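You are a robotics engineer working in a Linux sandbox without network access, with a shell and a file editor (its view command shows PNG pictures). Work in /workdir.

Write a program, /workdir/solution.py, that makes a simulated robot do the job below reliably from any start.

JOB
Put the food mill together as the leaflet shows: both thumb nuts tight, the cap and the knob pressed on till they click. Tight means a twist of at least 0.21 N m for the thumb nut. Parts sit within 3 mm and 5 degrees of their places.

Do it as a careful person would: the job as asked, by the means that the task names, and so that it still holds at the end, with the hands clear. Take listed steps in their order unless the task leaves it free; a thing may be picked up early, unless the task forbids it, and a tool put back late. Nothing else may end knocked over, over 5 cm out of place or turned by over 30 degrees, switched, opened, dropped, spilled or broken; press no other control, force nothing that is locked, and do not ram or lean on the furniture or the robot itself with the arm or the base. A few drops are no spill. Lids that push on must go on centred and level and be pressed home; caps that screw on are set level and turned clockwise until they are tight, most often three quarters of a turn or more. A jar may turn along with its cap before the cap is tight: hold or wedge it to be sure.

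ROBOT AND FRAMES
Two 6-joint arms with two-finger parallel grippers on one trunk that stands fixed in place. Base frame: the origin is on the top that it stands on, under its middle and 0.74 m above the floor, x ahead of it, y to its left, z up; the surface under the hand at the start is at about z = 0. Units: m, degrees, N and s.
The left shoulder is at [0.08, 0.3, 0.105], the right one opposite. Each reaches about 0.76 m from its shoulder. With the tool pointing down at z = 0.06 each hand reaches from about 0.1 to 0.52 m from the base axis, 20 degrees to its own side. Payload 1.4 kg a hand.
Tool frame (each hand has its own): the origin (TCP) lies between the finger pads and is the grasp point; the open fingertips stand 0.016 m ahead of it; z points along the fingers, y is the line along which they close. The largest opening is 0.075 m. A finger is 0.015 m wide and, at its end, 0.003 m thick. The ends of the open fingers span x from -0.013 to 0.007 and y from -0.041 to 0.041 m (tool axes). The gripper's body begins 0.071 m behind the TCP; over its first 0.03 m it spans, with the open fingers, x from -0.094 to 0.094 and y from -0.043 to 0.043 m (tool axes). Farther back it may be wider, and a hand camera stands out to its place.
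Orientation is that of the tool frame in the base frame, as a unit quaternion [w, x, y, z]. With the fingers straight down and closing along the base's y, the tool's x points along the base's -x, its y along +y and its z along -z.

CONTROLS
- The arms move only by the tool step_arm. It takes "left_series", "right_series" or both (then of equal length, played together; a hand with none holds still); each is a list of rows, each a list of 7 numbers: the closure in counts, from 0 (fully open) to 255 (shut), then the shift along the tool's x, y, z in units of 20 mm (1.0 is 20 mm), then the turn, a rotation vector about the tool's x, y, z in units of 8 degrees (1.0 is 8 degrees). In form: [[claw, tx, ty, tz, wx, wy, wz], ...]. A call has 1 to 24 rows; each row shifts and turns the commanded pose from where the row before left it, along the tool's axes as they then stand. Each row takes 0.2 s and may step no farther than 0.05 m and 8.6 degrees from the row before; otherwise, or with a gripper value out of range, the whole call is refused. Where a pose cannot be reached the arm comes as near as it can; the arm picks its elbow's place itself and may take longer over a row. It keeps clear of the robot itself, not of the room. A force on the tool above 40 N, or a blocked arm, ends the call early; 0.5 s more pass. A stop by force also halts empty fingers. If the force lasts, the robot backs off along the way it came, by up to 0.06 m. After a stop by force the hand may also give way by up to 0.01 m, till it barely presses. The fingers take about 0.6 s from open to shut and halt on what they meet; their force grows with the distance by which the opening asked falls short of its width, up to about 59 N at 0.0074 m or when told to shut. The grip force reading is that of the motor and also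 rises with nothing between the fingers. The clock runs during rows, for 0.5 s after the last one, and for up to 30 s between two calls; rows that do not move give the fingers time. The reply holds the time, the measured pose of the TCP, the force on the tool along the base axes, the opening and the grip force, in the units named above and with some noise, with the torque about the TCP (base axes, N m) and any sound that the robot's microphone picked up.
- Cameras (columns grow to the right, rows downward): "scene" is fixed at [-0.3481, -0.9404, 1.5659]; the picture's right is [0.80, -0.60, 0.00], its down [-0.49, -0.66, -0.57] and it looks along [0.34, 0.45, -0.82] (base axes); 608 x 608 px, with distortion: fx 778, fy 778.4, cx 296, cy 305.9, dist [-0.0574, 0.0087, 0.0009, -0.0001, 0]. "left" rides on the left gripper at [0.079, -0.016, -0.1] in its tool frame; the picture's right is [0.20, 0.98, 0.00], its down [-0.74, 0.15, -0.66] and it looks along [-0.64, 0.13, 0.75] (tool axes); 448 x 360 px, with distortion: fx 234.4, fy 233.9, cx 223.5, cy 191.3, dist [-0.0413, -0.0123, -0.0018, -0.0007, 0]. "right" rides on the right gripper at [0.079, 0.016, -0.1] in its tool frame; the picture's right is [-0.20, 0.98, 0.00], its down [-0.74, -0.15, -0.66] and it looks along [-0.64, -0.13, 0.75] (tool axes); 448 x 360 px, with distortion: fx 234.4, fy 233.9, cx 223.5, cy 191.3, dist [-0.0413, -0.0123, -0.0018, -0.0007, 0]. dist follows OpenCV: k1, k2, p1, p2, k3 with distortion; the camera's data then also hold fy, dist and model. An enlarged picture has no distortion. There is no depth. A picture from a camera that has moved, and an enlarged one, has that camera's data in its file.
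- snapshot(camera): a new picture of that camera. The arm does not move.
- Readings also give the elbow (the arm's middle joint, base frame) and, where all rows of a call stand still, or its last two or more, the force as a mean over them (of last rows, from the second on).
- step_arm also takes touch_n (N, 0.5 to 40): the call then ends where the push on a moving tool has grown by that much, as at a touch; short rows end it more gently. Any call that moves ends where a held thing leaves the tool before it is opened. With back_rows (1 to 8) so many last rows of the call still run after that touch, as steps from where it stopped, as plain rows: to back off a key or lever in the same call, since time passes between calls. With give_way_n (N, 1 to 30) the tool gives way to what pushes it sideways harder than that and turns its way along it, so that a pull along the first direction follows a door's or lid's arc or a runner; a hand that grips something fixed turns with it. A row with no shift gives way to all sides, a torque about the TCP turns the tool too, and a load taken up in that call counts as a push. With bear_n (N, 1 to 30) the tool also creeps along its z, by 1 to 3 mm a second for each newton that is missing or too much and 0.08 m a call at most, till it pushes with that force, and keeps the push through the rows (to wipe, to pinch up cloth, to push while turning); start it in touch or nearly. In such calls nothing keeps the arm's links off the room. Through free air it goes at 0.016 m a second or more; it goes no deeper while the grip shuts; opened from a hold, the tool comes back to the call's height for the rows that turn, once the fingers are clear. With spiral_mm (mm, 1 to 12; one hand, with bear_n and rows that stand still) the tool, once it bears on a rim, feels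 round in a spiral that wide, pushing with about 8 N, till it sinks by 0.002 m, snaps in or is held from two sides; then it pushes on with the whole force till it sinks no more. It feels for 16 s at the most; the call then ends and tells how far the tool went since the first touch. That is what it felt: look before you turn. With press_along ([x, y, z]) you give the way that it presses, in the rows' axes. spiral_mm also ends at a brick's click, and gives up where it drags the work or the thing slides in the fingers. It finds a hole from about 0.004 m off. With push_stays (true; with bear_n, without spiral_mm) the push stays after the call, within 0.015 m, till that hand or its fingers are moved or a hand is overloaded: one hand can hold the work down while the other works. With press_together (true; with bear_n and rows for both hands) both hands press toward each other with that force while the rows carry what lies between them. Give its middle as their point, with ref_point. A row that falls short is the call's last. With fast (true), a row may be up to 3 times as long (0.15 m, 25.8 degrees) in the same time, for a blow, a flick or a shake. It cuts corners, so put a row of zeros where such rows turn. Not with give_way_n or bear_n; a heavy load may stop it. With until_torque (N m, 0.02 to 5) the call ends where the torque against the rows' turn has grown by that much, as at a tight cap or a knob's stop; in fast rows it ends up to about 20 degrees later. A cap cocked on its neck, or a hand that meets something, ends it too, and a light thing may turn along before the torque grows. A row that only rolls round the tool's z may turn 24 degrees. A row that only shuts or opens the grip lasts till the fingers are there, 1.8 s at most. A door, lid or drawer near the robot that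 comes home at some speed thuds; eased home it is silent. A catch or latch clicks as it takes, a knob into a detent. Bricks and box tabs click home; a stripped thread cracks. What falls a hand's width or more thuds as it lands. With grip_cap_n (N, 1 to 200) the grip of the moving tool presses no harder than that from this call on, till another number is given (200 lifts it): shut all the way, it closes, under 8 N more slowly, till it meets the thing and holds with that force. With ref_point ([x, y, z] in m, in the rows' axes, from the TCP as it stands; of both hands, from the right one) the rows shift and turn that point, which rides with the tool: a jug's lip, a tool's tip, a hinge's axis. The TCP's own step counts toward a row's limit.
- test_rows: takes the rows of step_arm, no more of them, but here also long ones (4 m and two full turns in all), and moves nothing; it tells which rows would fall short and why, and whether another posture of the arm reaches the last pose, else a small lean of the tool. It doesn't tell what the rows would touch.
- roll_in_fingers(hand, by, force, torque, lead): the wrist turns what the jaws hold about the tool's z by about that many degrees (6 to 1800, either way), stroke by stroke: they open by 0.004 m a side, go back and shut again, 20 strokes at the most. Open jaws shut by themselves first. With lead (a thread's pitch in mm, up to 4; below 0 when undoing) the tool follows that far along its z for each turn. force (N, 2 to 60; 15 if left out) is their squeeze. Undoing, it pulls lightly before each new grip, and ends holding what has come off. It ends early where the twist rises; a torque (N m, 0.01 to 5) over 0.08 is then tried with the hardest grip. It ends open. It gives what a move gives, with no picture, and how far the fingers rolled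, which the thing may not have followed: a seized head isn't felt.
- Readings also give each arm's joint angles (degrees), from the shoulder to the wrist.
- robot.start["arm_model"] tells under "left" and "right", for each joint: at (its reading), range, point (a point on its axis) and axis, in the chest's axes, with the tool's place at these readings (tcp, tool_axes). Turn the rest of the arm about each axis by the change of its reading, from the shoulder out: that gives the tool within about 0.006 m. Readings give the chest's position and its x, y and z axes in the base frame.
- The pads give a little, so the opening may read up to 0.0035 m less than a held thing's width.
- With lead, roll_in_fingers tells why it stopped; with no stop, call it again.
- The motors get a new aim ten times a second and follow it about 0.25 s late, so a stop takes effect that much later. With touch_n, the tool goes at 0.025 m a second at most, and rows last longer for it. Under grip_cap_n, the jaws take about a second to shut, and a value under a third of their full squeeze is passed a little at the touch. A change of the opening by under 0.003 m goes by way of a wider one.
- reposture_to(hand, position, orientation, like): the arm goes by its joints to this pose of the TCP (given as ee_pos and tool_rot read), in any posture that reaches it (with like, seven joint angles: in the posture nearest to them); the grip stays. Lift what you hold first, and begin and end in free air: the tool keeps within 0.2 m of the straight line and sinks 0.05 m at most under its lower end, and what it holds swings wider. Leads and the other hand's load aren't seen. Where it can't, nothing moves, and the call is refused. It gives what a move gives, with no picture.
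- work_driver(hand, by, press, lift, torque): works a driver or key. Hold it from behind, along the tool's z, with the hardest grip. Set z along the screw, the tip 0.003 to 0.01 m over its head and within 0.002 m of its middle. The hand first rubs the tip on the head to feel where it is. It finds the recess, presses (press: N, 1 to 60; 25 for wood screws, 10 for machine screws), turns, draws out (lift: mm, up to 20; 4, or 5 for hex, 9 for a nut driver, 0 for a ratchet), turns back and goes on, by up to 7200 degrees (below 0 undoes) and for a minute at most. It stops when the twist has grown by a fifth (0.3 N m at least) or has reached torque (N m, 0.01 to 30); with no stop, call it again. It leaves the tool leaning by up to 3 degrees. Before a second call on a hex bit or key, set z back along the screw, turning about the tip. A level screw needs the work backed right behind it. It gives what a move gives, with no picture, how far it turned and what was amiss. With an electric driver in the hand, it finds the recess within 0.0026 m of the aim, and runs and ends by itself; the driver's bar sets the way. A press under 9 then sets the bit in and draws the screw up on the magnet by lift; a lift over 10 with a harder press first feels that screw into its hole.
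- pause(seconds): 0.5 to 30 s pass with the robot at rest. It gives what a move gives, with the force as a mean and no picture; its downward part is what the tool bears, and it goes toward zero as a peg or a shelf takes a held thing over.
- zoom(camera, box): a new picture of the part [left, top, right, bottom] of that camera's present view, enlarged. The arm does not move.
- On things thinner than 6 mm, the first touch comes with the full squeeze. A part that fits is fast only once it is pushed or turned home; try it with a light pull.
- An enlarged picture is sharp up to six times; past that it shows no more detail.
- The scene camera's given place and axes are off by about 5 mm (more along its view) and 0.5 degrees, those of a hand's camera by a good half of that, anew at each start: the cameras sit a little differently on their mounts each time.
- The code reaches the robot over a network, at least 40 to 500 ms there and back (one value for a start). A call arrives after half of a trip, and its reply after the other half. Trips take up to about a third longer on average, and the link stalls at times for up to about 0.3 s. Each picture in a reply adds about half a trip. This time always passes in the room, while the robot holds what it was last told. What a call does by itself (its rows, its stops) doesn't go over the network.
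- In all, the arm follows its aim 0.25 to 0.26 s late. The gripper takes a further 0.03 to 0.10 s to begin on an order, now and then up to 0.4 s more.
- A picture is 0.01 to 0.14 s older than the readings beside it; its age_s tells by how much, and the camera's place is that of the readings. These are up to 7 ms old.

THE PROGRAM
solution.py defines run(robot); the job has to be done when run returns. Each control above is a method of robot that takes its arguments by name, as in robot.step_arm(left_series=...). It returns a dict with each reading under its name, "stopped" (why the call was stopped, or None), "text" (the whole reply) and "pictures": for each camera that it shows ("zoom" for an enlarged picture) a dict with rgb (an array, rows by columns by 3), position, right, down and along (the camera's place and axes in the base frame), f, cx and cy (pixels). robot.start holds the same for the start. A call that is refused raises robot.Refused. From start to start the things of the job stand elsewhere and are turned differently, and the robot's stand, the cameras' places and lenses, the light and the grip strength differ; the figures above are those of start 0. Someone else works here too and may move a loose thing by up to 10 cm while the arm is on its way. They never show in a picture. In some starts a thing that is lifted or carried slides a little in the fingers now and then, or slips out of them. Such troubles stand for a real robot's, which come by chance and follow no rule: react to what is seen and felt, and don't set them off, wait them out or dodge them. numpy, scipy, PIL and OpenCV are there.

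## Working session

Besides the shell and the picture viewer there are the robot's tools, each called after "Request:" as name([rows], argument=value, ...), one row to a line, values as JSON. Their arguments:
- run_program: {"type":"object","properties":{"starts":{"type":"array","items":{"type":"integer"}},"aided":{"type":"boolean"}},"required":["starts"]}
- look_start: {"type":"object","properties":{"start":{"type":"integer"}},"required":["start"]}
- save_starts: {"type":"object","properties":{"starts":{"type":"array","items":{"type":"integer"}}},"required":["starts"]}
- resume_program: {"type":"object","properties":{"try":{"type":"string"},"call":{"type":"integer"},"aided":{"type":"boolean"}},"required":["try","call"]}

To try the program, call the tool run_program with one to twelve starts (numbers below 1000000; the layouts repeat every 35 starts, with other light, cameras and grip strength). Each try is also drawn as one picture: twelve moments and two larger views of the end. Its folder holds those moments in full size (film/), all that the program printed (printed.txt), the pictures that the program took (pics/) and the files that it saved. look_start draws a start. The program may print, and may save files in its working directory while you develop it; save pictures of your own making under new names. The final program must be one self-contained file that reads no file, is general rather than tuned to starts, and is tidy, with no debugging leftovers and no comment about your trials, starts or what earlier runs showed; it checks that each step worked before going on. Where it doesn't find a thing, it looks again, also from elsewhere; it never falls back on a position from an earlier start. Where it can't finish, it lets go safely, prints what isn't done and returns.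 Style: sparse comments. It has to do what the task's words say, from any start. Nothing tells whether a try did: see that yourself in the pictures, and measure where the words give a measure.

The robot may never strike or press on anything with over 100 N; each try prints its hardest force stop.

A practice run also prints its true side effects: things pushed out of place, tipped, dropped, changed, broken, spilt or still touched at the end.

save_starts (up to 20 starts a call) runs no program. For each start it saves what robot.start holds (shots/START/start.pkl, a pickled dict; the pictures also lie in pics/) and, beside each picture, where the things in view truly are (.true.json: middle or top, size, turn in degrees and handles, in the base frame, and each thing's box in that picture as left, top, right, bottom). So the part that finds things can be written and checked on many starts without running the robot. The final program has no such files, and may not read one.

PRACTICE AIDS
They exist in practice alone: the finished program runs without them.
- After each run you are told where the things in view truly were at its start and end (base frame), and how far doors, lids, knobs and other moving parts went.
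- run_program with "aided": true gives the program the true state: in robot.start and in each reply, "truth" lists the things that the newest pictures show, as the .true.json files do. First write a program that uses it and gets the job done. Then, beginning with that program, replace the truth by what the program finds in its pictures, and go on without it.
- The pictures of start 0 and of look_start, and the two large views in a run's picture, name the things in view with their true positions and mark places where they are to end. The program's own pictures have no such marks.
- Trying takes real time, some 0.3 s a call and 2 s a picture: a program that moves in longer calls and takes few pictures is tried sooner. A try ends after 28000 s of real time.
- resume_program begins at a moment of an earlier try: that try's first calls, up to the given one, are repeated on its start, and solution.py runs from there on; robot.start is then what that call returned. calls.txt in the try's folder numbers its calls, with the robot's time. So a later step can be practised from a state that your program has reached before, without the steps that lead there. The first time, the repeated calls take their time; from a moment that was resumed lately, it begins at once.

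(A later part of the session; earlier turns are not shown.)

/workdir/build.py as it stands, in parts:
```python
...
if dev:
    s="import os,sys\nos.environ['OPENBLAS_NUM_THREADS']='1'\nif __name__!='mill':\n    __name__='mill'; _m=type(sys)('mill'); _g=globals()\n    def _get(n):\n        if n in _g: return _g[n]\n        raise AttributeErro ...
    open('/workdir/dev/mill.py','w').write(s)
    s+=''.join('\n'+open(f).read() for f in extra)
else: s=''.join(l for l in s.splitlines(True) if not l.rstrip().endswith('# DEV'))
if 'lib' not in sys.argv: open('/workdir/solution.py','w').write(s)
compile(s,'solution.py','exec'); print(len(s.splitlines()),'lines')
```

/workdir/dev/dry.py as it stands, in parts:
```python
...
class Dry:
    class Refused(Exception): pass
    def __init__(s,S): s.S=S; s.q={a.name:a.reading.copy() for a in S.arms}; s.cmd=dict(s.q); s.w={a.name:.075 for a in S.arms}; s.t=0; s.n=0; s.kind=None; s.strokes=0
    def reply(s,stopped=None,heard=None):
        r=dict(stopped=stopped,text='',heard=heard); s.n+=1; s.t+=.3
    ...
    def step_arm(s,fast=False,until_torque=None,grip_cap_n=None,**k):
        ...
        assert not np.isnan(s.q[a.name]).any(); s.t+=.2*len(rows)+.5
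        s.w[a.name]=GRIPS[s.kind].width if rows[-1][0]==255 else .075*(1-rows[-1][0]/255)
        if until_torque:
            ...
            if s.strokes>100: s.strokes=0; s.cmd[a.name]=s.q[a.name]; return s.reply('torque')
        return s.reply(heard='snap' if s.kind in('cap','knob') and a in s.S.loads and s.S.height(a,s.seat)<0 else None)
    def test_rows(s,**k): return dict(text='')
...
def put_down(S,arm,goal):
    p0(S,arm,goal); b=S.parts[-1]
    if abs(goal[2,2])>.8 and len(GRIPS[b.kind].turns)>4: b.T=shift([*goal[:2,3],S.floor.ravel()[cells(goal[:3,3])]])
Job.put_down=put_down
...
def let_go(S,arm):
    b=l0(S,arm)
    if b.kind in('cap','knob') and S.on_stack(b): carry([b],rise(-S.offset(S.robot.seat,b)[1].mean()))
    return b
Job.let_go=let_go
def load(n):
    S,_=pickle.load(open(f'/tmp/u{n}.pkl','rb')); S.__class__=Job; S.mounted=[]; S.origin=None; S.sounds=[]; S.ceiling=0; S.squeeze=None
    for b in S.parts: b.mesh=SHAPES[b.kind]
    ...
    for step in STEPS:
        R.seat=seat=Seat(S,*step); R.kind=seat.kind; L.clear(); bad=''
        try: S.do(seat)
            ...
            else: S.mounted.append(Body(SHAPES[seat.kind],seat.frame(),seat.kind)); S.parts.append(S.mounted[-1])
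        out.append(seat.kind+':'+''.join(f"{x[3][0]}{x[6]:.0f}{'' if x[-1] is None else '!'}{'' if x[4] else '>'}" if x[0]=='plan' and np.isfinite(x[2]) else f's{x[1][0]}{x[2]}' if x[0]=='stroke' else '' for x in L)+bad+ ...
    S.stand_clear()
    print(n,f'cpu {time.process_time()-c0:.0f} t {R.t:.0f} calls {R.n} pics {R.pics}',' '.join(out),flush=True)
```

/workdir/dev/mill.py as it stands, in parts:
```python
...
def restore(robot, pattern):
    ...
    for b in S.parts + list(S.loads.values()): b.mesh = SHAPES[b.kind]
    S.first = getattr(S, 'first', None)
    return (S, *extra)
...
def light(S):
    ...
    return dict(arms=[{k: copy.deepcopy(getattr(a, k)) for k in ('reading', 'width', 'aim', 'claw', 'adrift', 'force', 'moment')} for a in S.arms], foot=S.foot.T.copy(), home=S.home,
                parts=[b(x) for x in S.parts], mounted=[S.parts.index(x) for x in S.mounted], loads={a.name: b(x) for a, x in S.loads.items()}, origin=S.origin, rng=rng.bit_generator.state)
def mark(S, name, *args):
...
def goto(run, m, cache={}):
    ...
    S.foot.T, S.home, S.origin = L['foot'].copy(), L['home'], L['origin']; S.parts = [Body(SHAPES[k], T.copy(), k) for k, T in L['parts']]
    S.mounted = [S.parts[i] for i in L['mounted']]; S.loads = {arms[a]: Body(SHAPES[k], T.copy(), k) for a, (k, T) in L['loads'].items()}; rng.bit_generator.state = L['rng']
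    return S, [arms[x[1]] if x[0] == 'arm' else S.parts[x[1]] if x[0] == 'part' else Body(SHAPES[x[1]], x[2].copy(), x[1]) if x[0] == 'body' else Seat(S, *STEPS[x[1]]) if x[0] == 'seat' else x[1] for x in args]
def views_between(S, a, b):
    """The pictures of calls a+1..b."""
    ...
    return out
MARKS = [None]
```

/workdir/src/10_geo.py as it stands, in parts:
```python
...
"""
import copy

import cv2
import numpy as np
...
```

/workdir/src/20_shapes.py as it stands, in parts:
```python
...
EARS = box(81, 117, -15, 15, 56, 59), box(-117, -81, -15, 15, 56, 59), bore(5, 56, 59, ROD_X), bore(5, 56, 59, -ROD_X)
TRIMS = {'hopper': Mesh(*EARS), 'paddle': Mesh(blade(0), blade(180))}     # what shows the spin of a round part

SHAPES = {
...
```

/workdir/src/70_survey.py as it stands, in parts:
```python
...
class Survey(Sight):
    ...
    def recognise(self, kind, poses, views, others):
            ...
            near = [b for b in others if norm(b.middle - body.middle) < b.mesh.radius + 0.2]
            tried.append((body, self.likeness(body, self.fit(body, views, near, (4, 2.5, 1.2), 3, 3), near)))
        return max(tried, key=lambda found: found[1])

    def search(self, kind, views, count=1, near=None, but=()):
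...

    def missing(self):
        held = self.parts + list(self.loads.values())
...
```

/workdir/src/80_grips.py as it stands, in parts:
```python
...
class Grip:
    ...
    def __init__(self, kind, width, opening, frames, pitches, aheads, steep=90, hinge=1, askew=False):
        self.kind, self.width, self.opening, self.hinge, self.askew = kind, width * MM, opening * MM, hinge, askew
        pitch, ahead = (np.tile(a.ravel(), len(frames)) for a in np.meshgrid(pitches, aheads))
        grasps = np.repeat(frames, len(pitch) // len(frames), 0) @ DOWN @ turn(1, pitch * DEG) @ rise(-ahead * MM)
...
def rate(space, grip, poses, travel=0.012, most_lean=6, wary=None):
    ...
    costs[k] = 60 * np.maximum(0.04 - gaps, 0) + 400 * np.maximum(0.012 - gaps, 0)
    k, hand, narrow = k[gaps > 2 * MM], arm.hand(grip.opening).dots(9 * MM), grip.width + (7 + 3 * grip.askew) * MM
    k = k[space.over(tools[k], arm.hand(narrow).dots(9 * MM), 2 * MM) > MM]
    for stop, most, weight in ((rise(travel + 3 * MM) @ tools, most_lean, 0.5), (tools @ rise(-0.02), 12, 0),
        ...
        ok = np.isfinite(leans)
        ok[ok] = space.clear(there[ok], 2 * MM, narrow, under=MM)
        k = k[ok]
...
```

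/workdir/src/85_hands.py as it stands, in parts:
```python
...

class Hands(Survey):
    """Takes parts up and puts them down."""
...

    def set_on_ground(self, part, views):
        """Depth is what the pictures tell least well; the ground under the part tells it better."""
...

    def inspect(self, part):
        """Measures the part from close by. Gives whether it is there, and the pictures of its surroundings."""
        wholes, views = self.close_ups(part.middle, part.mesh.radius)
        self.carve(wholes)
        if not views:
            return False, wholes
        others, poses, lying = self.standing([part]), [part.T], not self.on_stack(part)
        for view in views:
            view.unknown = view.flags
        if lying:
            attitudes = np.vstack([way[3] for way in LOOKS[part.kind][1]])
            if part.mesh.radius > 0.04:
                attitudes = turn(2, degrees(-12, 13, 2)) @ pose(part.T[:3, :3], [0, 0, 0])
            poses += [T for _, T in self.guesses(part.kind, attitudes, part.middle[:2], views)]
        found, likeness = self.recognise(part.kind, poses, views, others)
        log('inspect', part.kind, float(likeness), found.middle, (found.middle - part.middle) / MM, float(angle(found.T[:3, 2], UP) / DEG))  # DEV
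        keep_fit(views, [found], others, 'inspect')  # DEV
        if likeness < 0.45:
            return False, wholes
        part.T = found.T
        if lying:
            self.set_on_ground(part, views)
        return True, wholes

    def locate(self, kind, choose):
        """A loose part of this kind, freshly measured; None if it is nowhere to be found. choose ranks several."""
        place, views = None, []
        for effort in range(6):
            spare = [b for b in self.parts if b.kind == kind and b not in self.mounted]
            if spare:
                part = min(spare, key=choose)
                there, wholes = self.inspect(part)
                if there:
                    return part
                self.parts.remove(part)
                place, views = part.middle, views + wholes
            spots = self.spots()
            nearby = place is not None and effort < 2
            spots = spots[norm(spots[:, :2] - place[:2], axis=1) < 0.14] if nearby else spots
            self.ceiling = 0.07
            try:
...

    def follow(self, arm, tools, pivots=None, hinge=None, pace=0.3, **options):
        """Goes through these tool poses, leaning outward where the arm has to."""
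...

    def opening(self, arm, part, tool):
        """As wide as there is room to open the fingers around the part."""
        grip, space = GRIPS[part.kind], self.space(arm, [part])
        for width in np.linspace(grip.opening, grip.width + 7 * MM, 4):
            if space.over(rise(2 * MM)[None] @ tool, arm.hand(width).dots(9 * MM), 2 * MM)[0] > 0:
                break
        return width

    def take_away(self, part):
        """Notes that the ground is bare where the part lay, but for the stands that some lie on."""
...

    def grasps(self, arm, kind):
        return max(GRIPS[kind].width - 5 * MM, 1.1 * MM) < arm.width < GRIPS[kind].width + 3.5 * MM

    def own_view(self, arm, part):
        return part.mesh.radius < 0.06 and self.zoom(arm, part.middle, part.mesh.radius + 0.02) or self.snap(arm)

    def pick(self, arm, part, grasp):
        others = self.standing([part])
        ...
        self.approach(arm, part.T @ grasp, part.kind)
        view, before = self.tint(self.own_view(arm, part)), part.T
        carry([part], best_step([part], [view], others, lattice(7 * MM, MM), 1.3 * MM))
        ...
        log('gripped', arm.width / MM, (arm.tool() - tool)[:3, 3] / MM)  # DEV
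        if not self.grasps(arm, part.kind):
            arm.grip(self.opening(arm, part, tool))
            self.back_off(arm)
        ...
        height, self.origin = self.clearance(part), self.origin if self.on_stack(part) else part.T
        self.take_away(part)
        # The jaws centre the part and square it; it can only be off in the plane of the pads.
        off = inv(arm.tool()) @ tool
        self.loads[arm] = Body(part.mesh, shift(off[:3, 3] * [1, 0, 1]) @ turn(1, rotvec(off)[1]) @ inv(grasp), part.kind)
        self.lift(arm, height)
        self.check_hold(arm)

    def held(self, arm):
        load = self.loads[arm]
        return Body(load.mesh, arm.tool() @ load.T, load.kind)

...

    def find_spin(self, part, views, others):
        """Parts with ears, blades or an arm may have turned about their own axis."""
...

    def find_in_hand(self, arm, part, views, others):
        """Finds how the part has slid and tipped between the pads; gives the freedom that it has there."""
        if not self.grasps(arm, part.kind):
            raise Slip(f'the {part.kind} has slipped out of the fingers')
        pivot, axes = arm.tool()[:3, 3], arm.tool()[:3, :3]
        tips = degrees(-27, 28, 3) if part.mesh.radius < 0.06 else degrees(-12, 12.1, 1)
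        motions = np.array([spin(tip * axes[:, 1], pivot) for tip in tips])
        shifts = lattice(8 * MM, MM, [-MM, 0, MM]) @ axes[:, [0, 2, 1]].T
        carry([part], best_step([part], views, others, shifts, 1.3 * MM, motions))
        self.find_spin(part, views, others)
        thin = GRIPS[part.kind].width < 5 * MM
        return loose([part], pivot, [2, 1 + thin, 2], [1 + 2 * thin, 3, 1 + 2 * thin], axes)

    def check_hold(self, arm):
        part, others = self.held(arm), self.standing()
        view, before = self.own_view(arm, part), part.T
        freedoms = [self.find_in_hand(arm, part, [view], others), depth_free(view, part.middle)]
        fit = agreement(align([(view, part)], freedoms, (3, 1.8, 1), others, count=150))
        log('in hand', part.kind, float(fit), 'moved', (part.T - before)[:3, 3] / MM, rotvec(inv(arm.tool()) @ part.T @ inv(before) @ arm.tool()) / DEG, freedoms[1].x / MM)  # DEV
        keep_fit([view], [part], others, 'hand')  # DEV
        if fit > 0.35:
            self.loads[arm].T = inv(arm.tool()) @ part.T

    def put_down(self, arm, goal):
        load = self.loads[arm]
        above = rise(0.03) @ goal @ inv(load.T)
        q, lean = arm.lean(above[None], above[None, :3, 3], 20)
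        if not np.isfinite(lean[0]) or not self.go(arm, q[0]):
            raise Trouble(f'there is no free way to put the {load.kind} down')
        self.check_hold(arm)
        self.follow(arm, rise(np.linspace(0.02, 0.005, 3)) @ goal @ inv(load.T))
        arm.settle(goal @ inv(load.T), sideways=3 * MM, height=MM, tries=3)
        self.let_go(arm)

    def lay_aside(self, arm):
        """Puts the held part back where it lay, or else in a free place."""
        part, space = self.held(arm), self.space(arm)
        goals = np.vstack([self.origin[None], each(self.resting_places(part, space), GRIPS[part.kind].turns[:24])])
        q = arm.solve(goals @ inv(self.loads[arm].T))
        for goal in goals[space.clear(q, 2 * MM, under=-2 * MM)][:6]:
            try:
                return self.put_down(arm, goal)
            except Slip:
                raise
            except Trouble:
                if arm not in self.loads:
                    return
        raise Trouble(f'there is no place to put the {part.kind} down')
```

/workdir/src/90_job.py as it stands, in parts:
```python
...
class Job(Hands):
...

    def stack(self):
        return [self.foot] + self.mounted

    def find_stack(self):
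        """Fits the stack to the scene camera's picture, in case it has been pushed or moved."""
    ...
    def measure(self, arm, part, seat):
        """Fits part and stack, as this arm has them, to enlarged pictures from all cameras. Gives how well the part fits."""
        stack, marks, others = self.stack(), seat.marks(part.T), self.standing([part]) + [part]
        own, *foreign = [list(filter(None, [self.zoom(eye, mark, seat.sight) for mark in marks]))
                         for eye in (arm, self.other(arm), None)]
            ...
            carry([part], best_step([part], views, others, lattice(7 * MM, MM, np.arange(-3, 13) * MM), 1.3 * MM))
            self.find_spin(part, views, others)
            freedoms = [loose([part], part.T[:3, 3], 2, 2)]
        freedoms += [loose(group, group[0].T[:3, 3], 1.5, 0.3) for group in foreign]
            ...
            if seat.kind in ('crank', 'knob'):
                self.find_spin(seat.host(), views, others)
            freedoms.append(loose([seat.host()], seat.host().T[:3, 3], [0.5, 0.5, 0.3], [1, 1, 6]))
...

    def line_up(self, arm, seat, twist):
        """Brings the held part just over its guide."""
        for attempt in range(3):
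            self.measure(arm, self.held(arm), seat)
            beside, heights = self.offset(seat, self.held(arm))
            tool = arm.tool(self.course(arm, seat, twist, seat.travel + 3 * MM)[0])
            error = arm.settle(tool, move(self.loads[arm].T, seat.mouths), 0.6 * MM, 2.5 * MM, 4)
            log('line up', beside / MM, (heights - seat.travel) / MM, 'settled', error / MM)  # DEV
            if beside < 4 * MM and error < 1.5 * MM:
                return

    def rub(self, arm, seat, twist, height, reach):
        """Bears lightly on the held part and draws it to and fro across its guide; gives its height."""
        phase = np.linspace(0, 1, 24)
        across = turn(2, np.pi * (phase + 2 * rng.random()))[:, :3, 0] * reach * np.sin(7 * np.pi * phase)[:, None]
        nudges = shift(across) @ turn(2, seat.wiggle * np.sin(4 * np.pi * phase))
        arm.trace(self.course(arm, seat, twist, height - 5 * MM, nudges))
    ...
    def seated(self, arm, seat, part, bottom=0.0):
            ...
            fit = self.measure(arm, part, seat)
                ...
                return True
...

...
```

```bash
cd /workdir; exec 2>&1; cat > /tmp/e.py <<'E'
exec(open('/tmp/ed.py').read())
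sub('10_geo.py',('import copy\n','import copy\nfrom collections import namedtuple\n'))
sub('20_shapes.py',('''TRIMS = {'hopper': Mesh(*EARS), 'paddle': Mesh(blade(0), blade(180))}     # what shows the spin of a round part
''',''))
open('/workdir/src/20_shapes.py','a').write("TRIMS = {'hopper': Mesh(*EARS), 'paddle': Mesh(blade(0), blade(180)), 'crank': SHAPES['crank']}     # what shows a spin\n")
open('/workdir/src/30_vision.py','a').write('''

def find_spin(part, views, reach):
    """Turns a part about its own axis, by so many degrees at most, till its trims lie on the views' edges."""
    if part.kind in TRIMS:
        spins = degrees(-reach, reach + 0.1, 0.75)
        score = sum(votes(view, TRIMS[part.kind], part.T @ turn(2, spins), lattice(MM, MM), 1.3 * MM, view.mask(view.obstacles(())))
                    for view in views)
        part.T = part.T @ turn(2, spins[(score.max(1) * (1 - 0.06 * abs(spins))).argmax()])
''')
sub('70_survey.py',('''            tried.append((body, self.likeness(body, self.fit(body, views, near, (4, 2.5, 1.2), 3, 3), near)))
        return max(tried, key=lambda found: found[1])
''','''            fitted = self.fit(body, views, near, (4, 2.5, 1.2), 3, 3)
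            if kind in ('hopper', 'paddle'):
                find_spin(body, fitted, 90)
                fitted = self.fit(body, fitted, near, (2.5, 1.2), 2, 2)
            tried.append((body, self.likeness(body, fitted, near)))
        return max(tried, key=lambda found: found[1])
'''),
('''    def missing(self):''','''    def tumble(self, mesh, centre, reach, count):
        """Random poses in which a part might come to rest around this place."""
        relief = stamp(self.floor, self.standing()).ravel()
        dots = np.float32(mesh.dots(max(mesh.radius / 5, 6 * MM)) - mesh.heart)

        def landed(T):
            P = move(np.float32(T), dots)
            return rise((relief[cells(P)] - P[..., 2]).max(1)) @ T

        places = turn(2, rng.uniform(0, 2 * np.pi, count))[:, :3, 0] * reach * np.sqrt(rng.random((count, 1)))
        T = landed(pose(Rotation.from_quat(rng.normal(size=(count, 4))).as_matrix(), centre + places))
        for step in np.geomspace(0.5, MM / mesh.radius, 26):
            jolts = pose(Rotation.from_rotvec(rng.normal(0, step, (count, 3))).as_matrix(), rng.normal(0, MM, (count, 3)))
            tried = landed(T @ jolts)
            lower = tried[:, 2, 3] < T[:, 2, 3]
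            T[lower] = tried[lower]
        return T @ shift(-mesh.heart)

    def scan(self, kind, views, centre, reach):
        """Finds a fallen part by its edges alone, however it lies and on whatever. Gives a list of one or none."""
        mesh, others, covers = SHAPES[kind], self.standing(), []
        grain = (3 if mesh.radius > 0.04 else 2) * MM
        for view in views:
            covers.append(view.mask(view.obstacles(())))
            for outline in (Outline(view, body, others, 900) for body in others):
                for x, y in np.round(outline.u).astype(int).tolist():
                    cv2.circle(covers[-1], (x, y), round(1.5 * outline.fine + 1), 1, -1)

        def likeliest(poses, shifts, count):
            score = sum(votes(view, mesh, poses, shifts, grain, cover) for view, cover in zip(views, covers))
            k = np.argsort(-score.max(1))[:count]
            return shift(shifts[score[k].argmax(1)]) @ poses[k]

        poses = np.vstack([likeliest(self.tumble(mesh, centre, reach, 1500), lattice(3 * grain, grain, [-grain, 0]), 30)
                           for _ in range(round(1200 * reach ** 2))])
        for jolt in (4, 2.5, 1.5):
            jolts = pose(Rotation.from_rotvec(rng.normal(0, jolt * MM / mesh.radius, (20, 3))).as_matrix(), np.zeros((20, 3)))
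            jolts = shift(mesh.heart) @ np.vstack([jolts, ROUND[:1]]) @ shift(-mesh.heart)
            ranked, poses = likeliest(each(poses[:300], jolts), lattice(grain, grain, [-grain, 0, grain]), 2000), []
            while len(ranked):
                poses.append(ranked[0])
                ranked = ranked[abs(move(ranked, mesh.middle) - move(ranked[0], mesh.middle)).max(1) > 3 * grain]
            poses = np.array(poses)
        found = [self.recognise(kind, [T], views, others) for T in poses[:10]]
        log('  scan', kind, *[f'{b.middle} {s:.2f}' for b, s in found[:4]], max(s for _, s in found))  # DEV
        body, likeness = max(found, key=lambda f: f[1])
        return [body] * int(likeness > 0.36)

    def missing(self):'''))
cut('85_hands.py','class Hands(Survey)','    def set_on_ground','''Plan = namedtuple('Plan', 'cost arm start grip grasp goal final')


class Hands(Survey):
    """Takes parts up and puts them down."""

    def __init__(self, robot):
        super().__init__(robot)
        self.mounted, self.origin, self.last_seen, self.shunned = [], None, {}, []

    def stack(self):
        return [self.foot] + self.mounted

    def on_stack(self, part):
        x, y, z = abs(move(inv(self.foot.T), part.middle))
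        return x < 0.125 and y < 0.08 and z > FOOT_TOP * MM

    def close_ups(self, point, radius, count=2, slope=40):
        """Whole and enlarged views of a place, from so many sides."""
        wholes, zooms = [], []
        for arm in sorted(self.arms, key=lambda arm: abs(norm((point - arm.base)[:2]) - 0.15)):
            if len(zooms) < count and arm not in self.loads and self.park(self.other(arm)):
                space = self.space(arm)
                q, cameras = self.outlooks(arm, space, point, 0.15 + radius, 0.34 + radius, radius + 0.02)
                rays = cameras[:, :3, 3] - point
                costs = travel_time(arm, q) + 5 * norm(rays, axis=1) + 2 * abs(angle(rays, UP) - slope * DEG)
                for _ in range(min(len(q), count + 3)):
                    crowded = sum(6 * np.maximum(slope * DEG - angle(rays, v.T[:3, 3] - point), 0) for v in zooms)
                    k = (costs + crowded).argmin()
                    costs[k] += 100
                    if len(zooms) < count and self.go(arm, q[k], space):
                        wholes.append(self.tint(self.snap(arm)))
                        zooms += [self.tint(view) for view in [self.zoom(arm, point, radius + 0.025)] if view]
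        return wholes, zooms

    def register(self, views):
        """Shifts each camera till the mill is where it sees it."""
        for view in views:
            shifts = lattice(6 * MM, 0.75 * MM) @ view.T[:3, :3].T
            carry([view], inv(best_step(self.stack(), [view], self.standing(), shifts, MM)))

''')
cut('85_hands.py','    def inspect(','    def follow(','''    def inspect(self, part):
        """Measures the part from close by. Gives whether it is there, and the pictures of its surroundings."""
        mark(self, 'inspect', part)  # DEV
        others, poses, lying = self.standing([part]), [part.T], not self.on_stack(part)
        wholes, views = self.close_ups(part.middle, part.mesh.radius, *((2, 40) if lying else (3, 30)))
        self.carve(wholes)
        if not views:
            return False, wholes
        for view in views:
            view.unknown = view.flags
        if lying:
            attitudes = np.vstack([way[3] for way in LOOKS[part.kind][1]])
            if part.mesh.radius > 0.04:
                attitudes = turn(2, degrees(-12, 13, 2)) @ pose(part.T[:3, :3], [0, 0, 0])
            poses += [T for _, T in self.guesses(part.kind, attitudes, part.middle[:2], views)]
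        else:
            self.register(views)
            poses.append(best_step([part], views, others, lattice(9 * MM, 1.5 * MM, degrees(-6, 13, 2) * MM / DEG), 1.5 * MM, caution=0.3) @ part.T)
        found, likeness = self.recognise(part.kind, poses, views, others)
        log('inspect', part.kind, float(likeness), found.middle, (found.middle - part.middle) / MM, float(angle(found.T[:3, 2], UP) / DEG))  # DEV
        keep_fit(views, [found], others, 'inspect')  # DEV
        if likeness < (0.45 if lying else 0.38):
            return False, wholes
        part.T = found.T
        if lying:
            self.set_on_ground(part, views)
        return True, wholes

    def look_around(self, kind, views, place):
        """Searches the ground for what is missing: near this place, or else everywhere."""
        spots = self.spots()
        spots = spots if place is None else spots[norm(spots[:, :2] - place[:2], axis=1) < 0.14]
        self.ceiling = 0.07
        try:
            for arm in self.arms:
                if len(spots) and norm(spots - arm.base, axis=1).min() < 0.35 and self.park(self.other(arm)):
                    views += self.tour(arm, spots, 9 if place is None else 4, [v.T for v in views])
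        finally:
            self.ceiling = 0.0
        self.take_stock(views, place)

    def look_closely(self, kind, views, place):
        """Searches all that stands around this place for a fallen part."""
        place = np.r_[place[:2], 0.07 if norm((place - self.foot.middle)[:2]) < 0.1 else 0.02]
        wholes, zooms = self.close_ups(place, 0.1, 5, 30)
        views += wholes
        self.register([view for view in zooms if Outline(view, self.foot, self.standing()).share > 0.2])
        self.parts += self.scan(kind, zooms, place, 0.135) if zooms else []

    def locate(self, kind, choose):
        """A loose part of this kind, freshly measured; None if it is nowhere to be found. choose ranks several."""
        views, done = [], 0
        for _ in range(12):
            spare = [b for b in self.parts if b.kind == kind and b not in self.mounted]
            if spare and (done > 2 or kind not in dict(self.missing()) or kind not in self.last_seen):
                part = min(spare, key=choose)
                there, wholes = self.inspect(part)
                if there:
                    return part
                self.parts.remove(part)
                self.last_seen.setdefault(kind, part.middle)
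                views += wholes
            place = self.last_seen.get(kind, self.foot.middle)
            nearby = [(self.look_around, place), (self.look_closely, self.foot.middle)]
            searches = nearby[::-1 if norm((place - self.foot.middle)[:2]) < 0.1 else 1] + [(self.look_around, None)]
            searches += [(self.look_closely, place), *nearby, (self.look_around, None)]
            if done == len(searches):
                break
            look, where = searches[done]
            mark(self, look.__name__, kind, where)  # DEV
            look(kind, views, where)
            done += 1
            log('searched', kind, look.__name__, len(views), self.missing())  # DEV
        return None

    def spaces(self, part):
        return [Space(self.heights([part]), arm, self.other(arm), self.other(arm).parked) for arm in self.arms]

    def resting_places(self, part, space):
        """Free places on level ground, the handiest first."""
        points = part.mesh.points
        base = norm(points[points[:, 2] < 2 * MM, :2] - part.mesh.middle[:2], axis=1).max()
        free = (space.heights < self.floor + MM) & ((self.unseen < self.floor + MM) | self.shadow([part]))
        room = sum(cv2.distanceTransform(np.uint8(free & (abs(self.floor - z) < MM)), cv2.DIST_L2, 5) * CELL
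                   for z in (0, BOARD_TOP * MM))
        fits = np.argwhere(room[::5, ::5] > min(base, 0.05) + 0.014) * 5
        spots = np.c_[CORNER + CELL * fits, self.floor[tuple(fits.T)]]
        reach = np.array([norm(spots[:, :2] - arm.base[:2], axis=1) for arm in self.arms])
        costs = (abs(reach - 0.3).sum(0) + 0.4 * norm(spots - part.middle, axis=1) + (reach.min(0) < 0.17)
                 - 4 * np.minimum(room[tuple(fits.T)] - base, 0.04)
                 + 0.2 * (abs(move(inv(self.foot.T), spots)[:, :2]) < [0.18, 0.13]).all(1))
        chosen = []
        for spot in spots[np.argsort(costs)]:
            if len(chosen) < 8 and all(norm(spot - other) > 0.06 for other in chosen):
                chosen.append(spot)
        return chosen

    def drops(self, grip, spot, space):
        """Per yaw and tip: the pose in which to let go of a part at this place. Also the tips, and which poses are free."""
        mesh, tips = SHAPES[grip.kind], np.outer(np.arange(0, RIGHTING[grip.kind] + 1, 9), [1, -1]).ravel()[1:]
        tips = tips if grip.kind in ('bowl', 'hopper') else np.r_[tips, 90, -90, 180]
        poses = shift(spot) @ each(ROUND, turn(grip.hinge, tips * DEG)) @ shift(-mesh.middle)
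        poses = rise(spot[2] - move(poses, mesh.points)[..., 2].min(1)) @ poses
        return poses, np.tile(abs(tips), len(ROUND)), space.over(poses, mesh.dots(7 * MM), 6 * MM) > -MM

    def takes(self, part, grip, spaces):
        """Per arm, equivalent pose and grasp: the cost of taking the part. Grasps like those that failed cost more."""
        starts, bold = equivalents(part), spaces if self.squeeze is None else self.spaces(part)
        costs = np.array([rate(b, grip, starts, self.clearance(part), 12, b is not s and s) for b, s in zip(bold, spaces)])
        for arm, tool in self.shunned:
            apart = norm(rotvec(inv(tool) @ each(starts, grip.grasps)), axis=1).reshape(len(starts), -1)
            costs[self.arms.index(arm)] += 5 * np.maximum(1 - apart / (40 * DEG), 0)
        return costs + grip.costs

    def cheapest(self, part, grip, takes, gives, goals, final):
        total = takes.min(1) + gives.min(1)
        a, n = np.unravel_index(total.argmin(), total.shape)
        start, goal = equivalents(part)[takes[a, :, n].argmin()], goals[gives[a, :, n].argmin()]
        return Plan(total[a, n] if final else 0.6 * total[a, n] + 5, self.arms[a], start, grip, grip.grasps[n], goal, final)

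    def transfers(self, part, grip, spaces, gives):
        """Plans to set the part down where it can be gripped anew. gives: per arm and grasp, the cost of seating it."""
        main, takes, plans = GRIPS[part.kind], self.takes(part, grip, spaces), []
        usable = takes.min((0, 1)) < takes.min() + 12
        folds = (SYMMETRIES[part.kind][:, 2, 2] > 0).sum()
        for spot in self.resting_places(part, spaces[0]) if usable.any() else []:
            poses, tips, free = self.drops(grip, spot, spaces[0])
            onward = np.array([rate(space, main, poses[tips == 0]) for space in spaces]) + main.costs + gives[:, None]
            onward = np.tile(onward.min((0, 2)).reshape(folds, -1).min(0), folds).repeat(len(tips) // len(ROUND))
            extra = np.where(tips < 90, onward + tips / 6, 15 + tips / 6 + 20 * (part.T[2, 2] > -0.3))
            k = free & np.isfinite(extra)
            if k.any():
                puts = np.array([rate(space, grip.only(usable), poses[k]) for space in spaces]) + extra[k, None]
                plans.append(self.cheapest(part, grip.only(usable), takes[..., usable], puts, poses[k], False))
                if plans[-1].cost < 0.6 * takes.min() + 12:
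                    break
        return plans

    def plan(self, part, seat, scatter):
        """How to take the part, and whether it goes to its seat or first to a rest. Without a seat, it goes to a rest."""
        mark(self, 'plan', part, seat, scatter)  # DEV
        main, self.squeeze = GRIPS[part.kind], None
        spaces, gives, plans = self.spaces(part), np.tile(main.seat_costs, (2, 1, 1)), []
        takes = self.takes(part, main, spaces)
        if takes.min() > 8 or scatter > 1:
            self.squeeze = part.middle
            takes = self.takes(part, main, spaces)
        if seat:
            gives = gives + [rate(s, main, each(seat.frame(), seat.turns), seat.travel, seat.lean) for s in spaces]
            gives += seat.costs()[:, None] + scatter * rng.random(gives.shape)
            plans.append(self.cheapest(part, main, takes, gives, seat.turns, True))
            log('direct', part.kind, float(plans[0].cost), plans[0].arm.name, float(takes.min()), float(gives.min()))  # DEV
        for grip in [main] + [grip for grip in MAKESHIFTS if grip.kind == part.kind]:
            if all(plan.cost > (12 if grip is main else 17) for plan in plans):
                plans += self.transfers(part, grip, spaces, gives.min(1))
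        if not any(np.isfinite(plan.cost) for plan in plans):
            raise Trouble(f'there is no way to grasp the {part.kind}')
        plan = min(plans, key=lambda plan: plan.cost)
        log('plan', part.kind, float(plan.cost), plan.arm.name, plan.final, 'pitch', float(angle(plan.grasp[:3, 2], -UP) / DEG), len(plan.grip.costs) != len(main.costs), self.squeeze)  # DEV
        return plan

    def clearance(self, part):
        """How far the part has to be raised before it can be moved sideways."""
        if not self.on_stack(part):
            return 0.012
        P = move(part.T, part.mesh.dots(4 * MM))
        return max((cv2.dilate(stamp(self.floor, self.stack()), np.ones((9, 9))).ravel()[cells(P)] - P[:, 2]).max(), 0) + 0.012

''')
cut('85_hands.py','    def opening(','    def take_away','''    def opening(self, arm, part, tool):
        """As wide as there is room to open the fingers around the part."""
        space = self.space(arm, [part])
        for width in np.linspace(part.grip.opening, part.grip.narrow, 4):
            if space.over(rise(2 * MM)[None] @ tool, arm.hand(width).dots(9 * MM), 2 * MM)[0] > 0:
                break
        return width

''')
cut('85_hands.py','    def grasps(self','    def own_view','')
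cut('85_hands.py','    def pick(','        view, before = self.tint','''    def pick(self, plan, part):
        arm, grasp, others = plan.arm, plan.grasp, self.standing([part])
        part.T, part.grip = plan.start, plan.grip
        self.shunned.append((arm, part.T @ grasp))
        self.park(self.other(arm))
        arm.grip(self.opening(arm, part, part.T @ grasp))
        self.approach(arm, part.T @ grasp, part.kind)
''')
sub('85_hands.py',('if not self.grasps(arm, part.kind):\n            arm.grip(self.opening','if not part.grip.holds(arm.width):\n            arm.grip(self.opening'),
('''        self.take_away(part)
''','''        self.take_away(part)
        self.last_seen.pop(part.kind, None)
'''),
('''        self.loads[arm] = Body(part.mesh, shift(off[:3, 3] * [1, 0, 1]) @ turn(1, rotvec(off)[1]) @ inv(grasp), part.kind)
        self.lift(arm, height)
''','''        hold = shift(off[:3, 3] * [1, 0, 1]) @ turn(1, rotvec(off)[1]) @ inv(grasp)
        self.loads[arm] = Body(part.mesh, hold, part.kind, part.grip)
        self.lift(arm, height)
        if height < 0.03:
            self.back_off(arm, 0.025)
'''),
('return Body(load.mesh, arm.tool() @ load.T, load.kind)','return Body(load.mesh, arm.tool() @ load.T, load.kind, load.grip)'),
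('degrees(-6, 13, 2) * MM / DEG','np.arange(-6, 13, 2) * MM'))
cut('85_hands.py','    def find_spin(','    def put_down','''    def find_in_hand(self, arm, part, views, others):
        """Finds how the part has slid and tipped between the pads; gives the freedom that it has there."""
        if not part.grip.holds(arm.width):
            raise Slip(f'the {part.kind} has slipped out of the fingers')
        pivot, axes, thin = arm.tool()[:3, 3], arm.tool()[:3, :3], part.grip.width < 5 * MM
        tips = degrees(-27, 28, 3) if part.mesh.radius < 0.06 else degrees(-12, 12.1, 1)
        before, found = part.T, []

        def freedom():
            return loose([part], pivot, [2, 1 + thin, 2], [1 + 2 * thin, 3, 1 + 2 * thin], axes)

        for reach, step, wider, caution in ((8, 1, 1, 1), (28, 2, 1.6, 0.15)):
            part.T, shifts = before, lattice(reach * MM, step * MM, [-MM, 0, MM]) @ axes[:, [0, 2, 1]].T
            motions = np.array([spin(wider * tip * axes[:, 1], pivot) for tip in tips])
            carry([part], best_step([part], views, others, shifts, (0.6 + 0.7 * step) * MM, motions, caution))
            find_spin(part, views, 24)
            fit = agreement(align([(view, part) for view in views], [freedom()], (3, 1.5), others, count=100))
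            found.append((fit - 0.08 * bool(found), part.T))
            if fit > 0.7:
                break
        log('  held', [round(f, 2) for f, _ in found]) if len(found) > 1 else None  # DEV
        part.T = max(found, key=lambda f: f[0])[1]
        return freedom()

    def check_hold(self, arm):
        mark(self, 'check_hold', arm)  # DEV
        part, others = self.held(arm), self.standing()
        if part.grip.askew and part.grip.holds(arm.width):
            return
        view, before = self.own_view(arm, part), part.T
        freedoms = [self.find_in_hand(arm, part, [view], others), depth_free(view, part.middle)]
        fit = agreement(align([(view, part)], freedoms, (1.8, 1), others, count=150))
        log('in hand', part.kind, float(fit), 'moved', (part.T - before)[:3, 3] / MM, rotvec(inv(arm.tool()) @ part.T @ inv(before) @ arm.tool()) / DEG, freedoms[1].x / MM)  # DEV
        keep_fit([view], [part], others, 'hand')  # DEV
        if fit > 0.35:
            self.loads[arm].T = inv(arm.tool()) @ part.T

''')
cut('85_hands.py','    def lay_aside',None,'''    def lay_aside(self, arm):
        """Puts the held part back where it lay, or else in a free place."""
        part, space, goals, costs = self.held(arm), self.space(arm), [self.origin[None]], [[0]]
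        for rank, spot in enumerate(self.resting_places(part, space)):
            poses, tips, free = self.drops(part.grip, spot, space)
            goals, costs = goals + [poses[free]], costs + [1 + 10 * rank + tips[free]]
        goals = np.vstack(goals)[np.argsort(np.concatenate(costs))]
        q = arm.solve(goals @ inv(self.loads[arm].T))
        for goal in goals[space.clear(q, 2 * MM, under=-2 * MM)][:6]:
            try:
                return self.put_down(arm, goal)
            except Slip:
                raise
            except Trouble:
                if arm not in self.loads:
                    return
        raise Trouble(f'there is no place to put the {part.kind} down')
''')
sub('80_grips.py',('''        pitch, ahead = (np''','''        self.narrow = self.width + (7 + 3 * askew) * MM       # the least opening that goes round the part
        pitch, ahead = (np'''),
('''k, hand, narrow = k[gaps > 2 * MM], arm.hand(grip.opening).dots(9 * MM), grip.width + (7 + 3 * grip.askew) * MM''','''k, hand = k[gaps > MM], arm.hand(grip.opening).dots(9 * MM)'''),
('arm.hand(narrow)','arm.hand(grip.narrow)'),('2 * MM, narrow, under','2 * MM, grip.narrow, under'))
# job
sub('90_job.py',('''    def stack(self):
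        return [self.foot] + self.mounted

''',''),
('''            self.find_spin(part, views, others)
            freedoms = [loose([part], part.T[:3, 3], 2, 2)]''','''            find_spin(part, views, 24)
            freedoms = [loose([part], part.T[:3, 3], 2, 2)]'''),
('self.find_spin(seat.host(), views, others)','find_spin(seat.host(), views, 24)'),
('''        stack, marks, others = self.stack()''','''        mark(self, 'measure', arm, part, seat)  # DEV
        stack, marks, others = self.stack()'''),
('[self.zoom(eye, mark, seat.sight) for mark in marks]','[self.zoom(eye, spot, seat.sight) for spot in marks]'),
('if len(GRIPS[part.kind].turns) > 4:','if part.kind not in UNROUND:'),
('''        arm.grip(GRIPS[part.kind].opening)
        self.lift(arm, self.clearance(part))
''','''        self.last_seen[part.kind] = part.middle
        mark(self, 'drop_load', arm, part)  # DEV
        arm.grip(part.grip.opening)
        self.lift(arm, max(self.clearance(part), 0.03))
'''),
('if not self.grasps(arm, self.loads[arm].kind):','if not self.loads[arm].grip.holds(arm.width):'),
("if not self.grasps(arm, 'nut'):","if not GRIPS['nut'].holds(arm.width):"),
('''                    arm, part.T, grasp, goal, final = self.plan(part, seat, troubles / 2)
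                    self.pick(arm, part, grasp)
                    if not final:
                        self.put_down(arm, goal)
                        continue
                    twist = goal
                return self.insert(arm, seat, twist)''','''                    plan = self.plan(part, seat, troubles / 2)
                    self.pick(plan, part)
                    if not plan.final:
                        self.put_down(plan.arm, plan.goal)
                        continue
                    twist = plan.goal
                return self.insert(plan.arm, seat, twist)'''),
('''        part, twist, troubles, upset, fresh = None, None, 0, False, True
''','''        part, twist, troubles, upset, fresh, self.shunned = None, None, 0, False, True, []
'''),
('lag > 3.2 * DEG and arm.moment[2] > 0.42','lag > 3.5 * DEG and arm.moment[2] > 0.5'))
cut('90_job.py','    def line_up','    def rub','''    def line_up(self, arm, seat, twist):
        """Brings the held part just over its guide."""
        error = 0.0
        for attempt in range(4):
            self.measure(arm, self.held(arm), seat)
            beside, heights = self.offset(seat, self.held(arm))
            if heights.min() < seat.travel + MM and max(beside, error) > 2.5 * MM:
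                self.lift(arm, seat.travel + 6 * MM - heights.min())
            tool = arm.tool(self.course(arm, seat, twist, seat.travel + 3 * MM)[0])
            error = arm.settle(tool, move(self.loads[arm].T, seat.mouths), 0.6 * MM, 2.5 * MM, 4)
            log('line up', beside / MM, (heights - seat.travel) / MM, 'settled', error / MM)  # DEV
            if beside < 4 * MM and error < (1.5 + attempt / 2) * MM:
                return
        raise Trouble(f'the {seat.kind} cannot be lined up with its seat')

''')
E
python /tmp/e.py && python build.py lib; cat /tmp/fr2.py | head -40
```

```text
2568 lines
import sys; sys.path.insert(0,'/workdir/dev')
from kin import *
import pickle,glob
np.set_printoptions(precision=2,suppress=True,linewidth=170,sign='+',floatmode='fixed')
L=pickle.load(open('runs/008_start3/fr.pkl','rb')); h='right'
for d in L:
    if d['st'] in(0,1) and d['trial']<14:
        M=pose_of(d['r'],h); qj=q_of(h,d['r'][h+'_joint angles']); q=ik(h,T_(fk(h,qj)[:3,:3],M[:3,3]))
        print(d['st'],d['it'],(d['cmd'][h]-d['goal'][h])/D,(q-d['goal'][h])/D,d['r'][h+'_ft_force'])
```

```bash
cd /workdir; exec 2>&1; python - <<'E'
def sub(p,*pairs):
    s=open(p).read()
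    for a,b in pairs:
        assert a in s,(p,a); s=s.replace(a,b)
    open(p,'w').write(s)
sub('dev/hooks.py',("loads={a.name: b(x) for a, x in S.loads.items()},","loads={a.name: b(x) for a, x in S.loads.items()}, grips={a.name: ALLGRIPS.index(x.grip) for a, x in S.loads.items()}, last_seen=dict(S.last_seen), shunned=[(a.name, T) for a, T in S.shunned], squeeze=S.squeeze,"),
("rng.bit_generator.state = L['rng']","rng.bit_generator.state = L['rng']\n    for a, b in S.loads.items(): b.grip = ALLGRIPS[L['grips'][a.name]] if 'grips' in L else GRIPS[b.kind]\n    S.last_seen, S.shunned, S.squeeze = dict(L.get('last_seen', {})), [(arms[a], T) for a, T in L.get('shunned', [])], L.get('squeeze')"),
("Body(SHAPES[x[1]], x[2].copy(), x[1])","Body(SHAPES[x[1]], x[2].copy(), x[1], ([b.grip for b in S.loads.values()] + [GRIPS[x[1]]])[0])"),
("    S.first = getattr(S, 'first', None)","    S.last_seen, S.shunned = getattr(S, 'last_seen', {}), getattr(S, 'shunned', [])\n    for b in S.loads.values(): b.grip = getattr(b, 'grip', None) or GRIPS[b.kind]"),
("MARKS = [None]","MARKS = [None]\nALLGRIPS = list(GRIPS.values()) + MAKESHIFTS"))
sub('src/85_hands.py',("Plan(total[a, n] if final else 0.6 * total[a, n] + 5, self.arms[a], start, grip, grip.grasps[n], goal, final)","Plan(total[a, n] if final else 0.6 * total[a, n] + 5, self.arms[a], start, grip, grip.grasps[n], goal, final)"))
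sub('dev/hooks.py',("ALLGRIPS.index(x.grip)","[g.costs is x.grip.costs or (g.kind, g.width, g.opening, g.hinge) == (x.kind, x.grip.width, x.grip.opening, x.grip.hinge) for g in ALLGRIPS].index(True)"))
sub('dev/dry.py',("s.w[a.name]=GRIPS[s.kind].width if","s.w[a.name]=(s.width or GRIPS[s.kind].width) if"),("s.strokes=0\n","s.strokes=0; s.width=None\n"),
("if abs(goal[2,2])>.8 and len(GRIPS[b.kind].turns)>4: b.T=shift([*goal[:2,3],S.floor.ravel()[cells(goal[:3,3])]])",
 "S.robot.width=None\n    if goal[2,2]>.4: b.T=shift([*goal[:2,3],S.floor.ravel()[cells(goal[:3,3])]])@turn(2,np.arctan2(goal[1,0],goal[0,0]))"),
("S.squeeze=None","S.squeeze=None; S.last_seen={}; S.shunned=[]"),
("def load(n):","k0=Job.pick\ndef pick(S,plan,part): S.robot.width=plan.grip.width; k0(S,plan,part)\nJob.pick=pick; mill.find_spin=lambda *a:None\ndef load(n):"),
("""{'' if x[-1] is None else '!'}""","""{'' if x[-1] is None else '!'}{'m' if x[-2] and not x[4] else ''}"""),
("R.kind=seat.kind;","R.kind=seat.kind; R.width=None;"))
sub('src/85_hands.py',("len(plan.grip.costs) != len(main.costs)","plan.grip.costs is not main.costs"))
E
python build.py lib; (timeout 500 python dev/dry.py 1 15 2 > /tmp/o1 2>&1 & timeout 500 python dev/dry.py 18 6 4 > /tmp/o2 2>&1; wait); tail -n 12 /tmp/o1 /tmp/o2; python tab.py 2>/dev/null | head -3 | cut -c1-300; python -c "
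import sys; sys.path.insert(0,'dev')
from mill import *
print(truth(18)[:3])"
```

```text
2572 lines
==> /tmp/o1 <==
1 cpu 33 t 1035 calls 379 pics 224 tube:r30 tube:r15 bowl:r22 hopper:l33 sieve:l8 paddle:l8 bush:r15 bridge:l15 nut:l4sl23 nut:r4sr33 crank:r20 knob:r23 cap:r23
15 cpu 137 t 1146 calls 383 pics 313 tube:r23 tube:r15 bowl:r22 hopper:r33 sieve:r0 paddle:r15 bush:r53 bridge:r0 nut:FAIL[there is no way to grasp the nut] nut:FAIL[there is no way to grasp the nut] crank:r15 knob:r119!m>l63m>r23 cap:r135>r53>r8
2 cpu 27 t 1051 calls 378 pics 230 tube:r30 tube:r15 bowl:r22 hopper:l33 sieve:l0 paddle:l8 bush:r15 bridge:l10 nut:l11sl34 nut:r0sr33 crank:r20 knob:l30 cap:r15

==> /tmp/o2 <==
18 cpu 50 t 1068 calls 392 pics 232 tube:r23 tube:r15 bowl:r22 hopper:l33 sieve:l15 paddle:r8 bush:r60! bridge:r10 nut:r11sl29 nut:r4sr33 crank:r20 knob:r23 cap:r76!m>l45
6 cpu 31 t 1000 calls 364 pics 237 tube:r15 tube:r15 bowl:r23 hopper:r33 sieve:r0 paddle:r8 bush:r15 bridge:r0 nut:r0sr33 nut:r0sr26 crank:r15 knob:r23 cap:r23
4 cpu 36 t 1016 calls 370 pics 241 tube:r23 tube:r15 bowl:r23 hopper:r33 sieve:r0 paddle:r15 bush:r8 bridge:r0 nut:r4sr33 nut:r8sr30 crank:r15 knob:r23 cap:r8
catch bowl
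   0 [0.392, -0.307, 0.039] yaw -90.0 tilt 0 ft [0.016, 0.062]
   1 [0.392, -0.207, 0.039] yaw -90.0 tilt 0 ft [0.016, 0.062]
[{'name': 'catch bowl', 'centre': [0.392, -0.307, 0.039], 'size': [0.14, 0.14, 0.046], 'yaw': -90.0, 'tilt': 0, 'foot_top_z': [0.016, 0.062], 'box': [235, 185, 294, 232], 'kind': 'bowl'}, {'name': 'spacer tube', 'centre': [0.272, -0.247, 0.064], 'size': [0.022, 0.021, 0.095], 'yaw': -90.0, 'tilt': 0, 'foot_top_z': [0.016, 0.111], 'box': [299, 215, 309, 252], 'kind': 'tube'}, {'name': 'spacer tube', 'centre': [0.207, -0.247, 0.064], 'size': [0.022, 0.021, 0.095], 'yaw': -90.0, 'tilt': 0, 'foot_top_z': [0.016, 0.111], 'box': [326, 222, 338, 259], 'kind': 'tube'}]
```

```bash
cd /workdir; exec 2>&1; cat > /tmp/e.py <<'E'
exec(open('/tmp/ed.py').read())
sub('90_job.py',('''    def assemble(self):
        self.get_bearings()
''','''    def hardship(self, part, obstacles):
        """The least cost of taking the part if these bodies stood there too."""
        parts, self.parts, self.squeeze, self.shunned = self.parts, self.parts + obstacles, part.middle, []
        cost = self.takes(part, GRIPS[part.kind], self.spaces(part)).min()
        self.parts, self.squeeze = parts, None
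        return cost

    def make_room(self):
        """Moves the small parts that the mill would shut in as it grows."""
        mill = [Body(SHAPES[kind], self.foot.T @ shift([x * MM, 0, z * MM])) for kind, host, x, z, *_ in STEPS if host == 'foot']
        for part in [b for b in self.parts if b.kind in ('bush', 'nut', 'knob', 'cap')]:
            later = self.hardship(part, mill)
            log('later', part.kind, float(later), float(self.hardship(part, [])))  # DEV
            if later > 12 and norm((part.middle - self.foot.middle)[:2]) < 0.2:
                try:
                    if self.inspect(part)[0]:
                        plan = self.plan(part, None, 0)
                        self.pick(plan, part)
                        self.put_down(plan.arm, plan.goal)
                except Trouble as trouble:
                    log('TROUBLE', trouble)  # DEV
                    self.recover(None, None, False)

    def assemble(self):
        self.get_bearings()
'''),('''        for step in STEPS:
            self.do(''','''        checkpoint(self, 'step_')  # DEV
        self.make_room()
        for step in STEPS:
            self.do('''),
('''        beside, heights = self.offset(seat, part)
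        ground = self.floor.ravel()[cells(part.middle)]
        carry([part], rise(-heights.mean() if beside < 0.01 else ground - move(part.T, part.mesh.points)[:, 2].min()))
''','''        beside, heights = self.offset(seat, part) if seat else (1, None)
        ground = self.floor.ravel()[cells(part.middle)]
        carry([part], rise(-heights.mean() if beside < 0.012 else ground - move(part.T, part.mesh.points)[:, 2].min()))
'''),
('''                beside, heights = self.offset(seat, self.held(arm))
                if twist is not None and beside < 0.015 and heights.min() < seat.clear - 3 * MM:
                    self.slide(arm, seat, twist, seat.clear, 0.2)
''','''                if twist is not None:
                    beside, heights = self.offset(seat, self.held(arm))
                    if beside < 0.04 and heights.min() < seat.clear - 3 * MM:
                        self.lift(arm, seat.clear - heights.min())
'''))
s=open('/workdir/dev/dry.py').read()
s=s.replace('''def load(n):
    S,_=pickle.load(open(f'/tmp/u{n}.pkl','rb'));''','''import os
def synth(n):
    T=truth(n); y=next(t for t in T if t['kind']=='bridge')['centre'][1]
    base=min((1,2,4,5,6,8,18,19),key=lambda k:abs(next(t for t in truth(k) if t['kind']=='bridge')['centre'][1]-y))
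    S,_=pickle.load(open(f'/tmp/u{base}.pkl','rb')); S.foot.mesh=FOOT
    for b in S.parts: b.mesh=SHAPES[b.kind]
    small=('bush','nut','cap','knob'); S.unseen=np.where(S.shadow([b for b in S.parts if b.kind in small]),S.floor,S.unseen)
    new=[t for t in T if t['kind'] in small]
    for k in small:
        old=[b for b in S.parts if b.kind==k]
        for b,t in zip(old,[t for t in new if t['kind']==k]): b.T=shift(t['centre'])@turn(2,t['yaw']*DEG)@turn(1,t['tilt']*DEG)@shift(-b.mesh.middle); b.T=rise(max(t['foot_top_z'][0],0)-move(b.T,b.mesh.points)[:,2].min())@b.T
    return S,0
def load(n):
    S,_=pickle.load(open(f'/tmp/u{n}.pkl','rb')) if os.path.exists(f'/tmp/u{n}.pkl') else synth(n);''')
s=s.replace('''    for step in STEPS:
''','''    L.clear(); R.kind='nut'; R.seat=None; S.make_room()
    out.append('later '+' '.join(f'{x[1]}{x[2]:.0f}/{x[3]:.0f}' if x[0]=='later' else f"({x[3][0]}{x[6]:.0f} {x[2]:.0f})" if x[0]=='plan' else f'[{x[1]}]' for x in L if x[0] in('plan','TROUBLE') or x[0]=='later' and x[2]>6))
    for step in STEPS:
''')
s=s.replace("s.kind in('cap','knob') and a in s.S.loads","s.seat and s.kind in('cap','knob') and a in s.S.loads").replace("if b.kind in('cap','knob') and S.on_stack(b)","if S.robot.seat and b.kind in('cap','knob') and S.on_stack(b)")
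s=s.replace("' '.join(out),flush","' '.join(o for o in out if '>' in o or '[' in o or '!' in o or 'later' in o or V),flush")
open('/workdir/dev/dry.py','w').write(s)
E
python /tmp/e.py; python build.py lib; (timeout 570 python dev/dry.py 15 0 11 3 7 9 10 > /tmp/o1 2>&1 & timeout 570 python dev/dry.py 17 13 18 12 14 16 2 > /tmp/o2 2>&1; wait); tail -n 12 /tmp/o1 /tmp/o2
```

```text
2598 lines
==> /tmp/o1 <==
15 cpu 344 t 1534 calls 496 pics 315 later knob7/7 nutinf/inf [there is no way to grasp the nut] nut:FAIL[there is no way to grasp the nut] nut:FAIL[there is no way to grasp the nut] knob:r119!m>l63m>r23 cap:r135>r53>r8
0 cpu 43 t 1055 calls 394 pics 232 later nut8/8 capinf/inf nut:r4!sr33 cap:r13!m>l23
11 cpu 47 t 1083 calls 391 pics 243 later capinf/inf (r13 12) [there is no free way to put the cap down] cap:r23!
3 cpu 42 t 988 calls 365 pics 240 later 
7 cpu 43 t 1077 calls 392 pics 247 later  bush:r45>r8

==> /tmp/o2 <==
17 cpu 76 t 1162 calls 408 pics 302 later nutinf/5 (r11 10) capinf/inf [there is no way to grasp the cap] nut:r30>r0sr30 cap:FAIL[there is no way to grasp the cap]
13 cpu 73 t 1159 calls 433 pics 242 later nutinf/3 (r8 9) capinf/inf cap:r20!m>r20!m>l8[there is no free way to put the cap down]
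18 cpu 53 t 1057 calls 388 pics 236 later capinf/inf bush:r60! cap:r76!m>l45
12 cpu 51 t 1078 calls 396 pics 232 later capinf/inf cap:r76!m>l45
14 cpu 40 t 984 calls 363 pics 240 later 
16 cpu 44 t 992 calls 362 pics 240 later 
2 cpu 38 t 1030 calls 374 pics 234 later 
```

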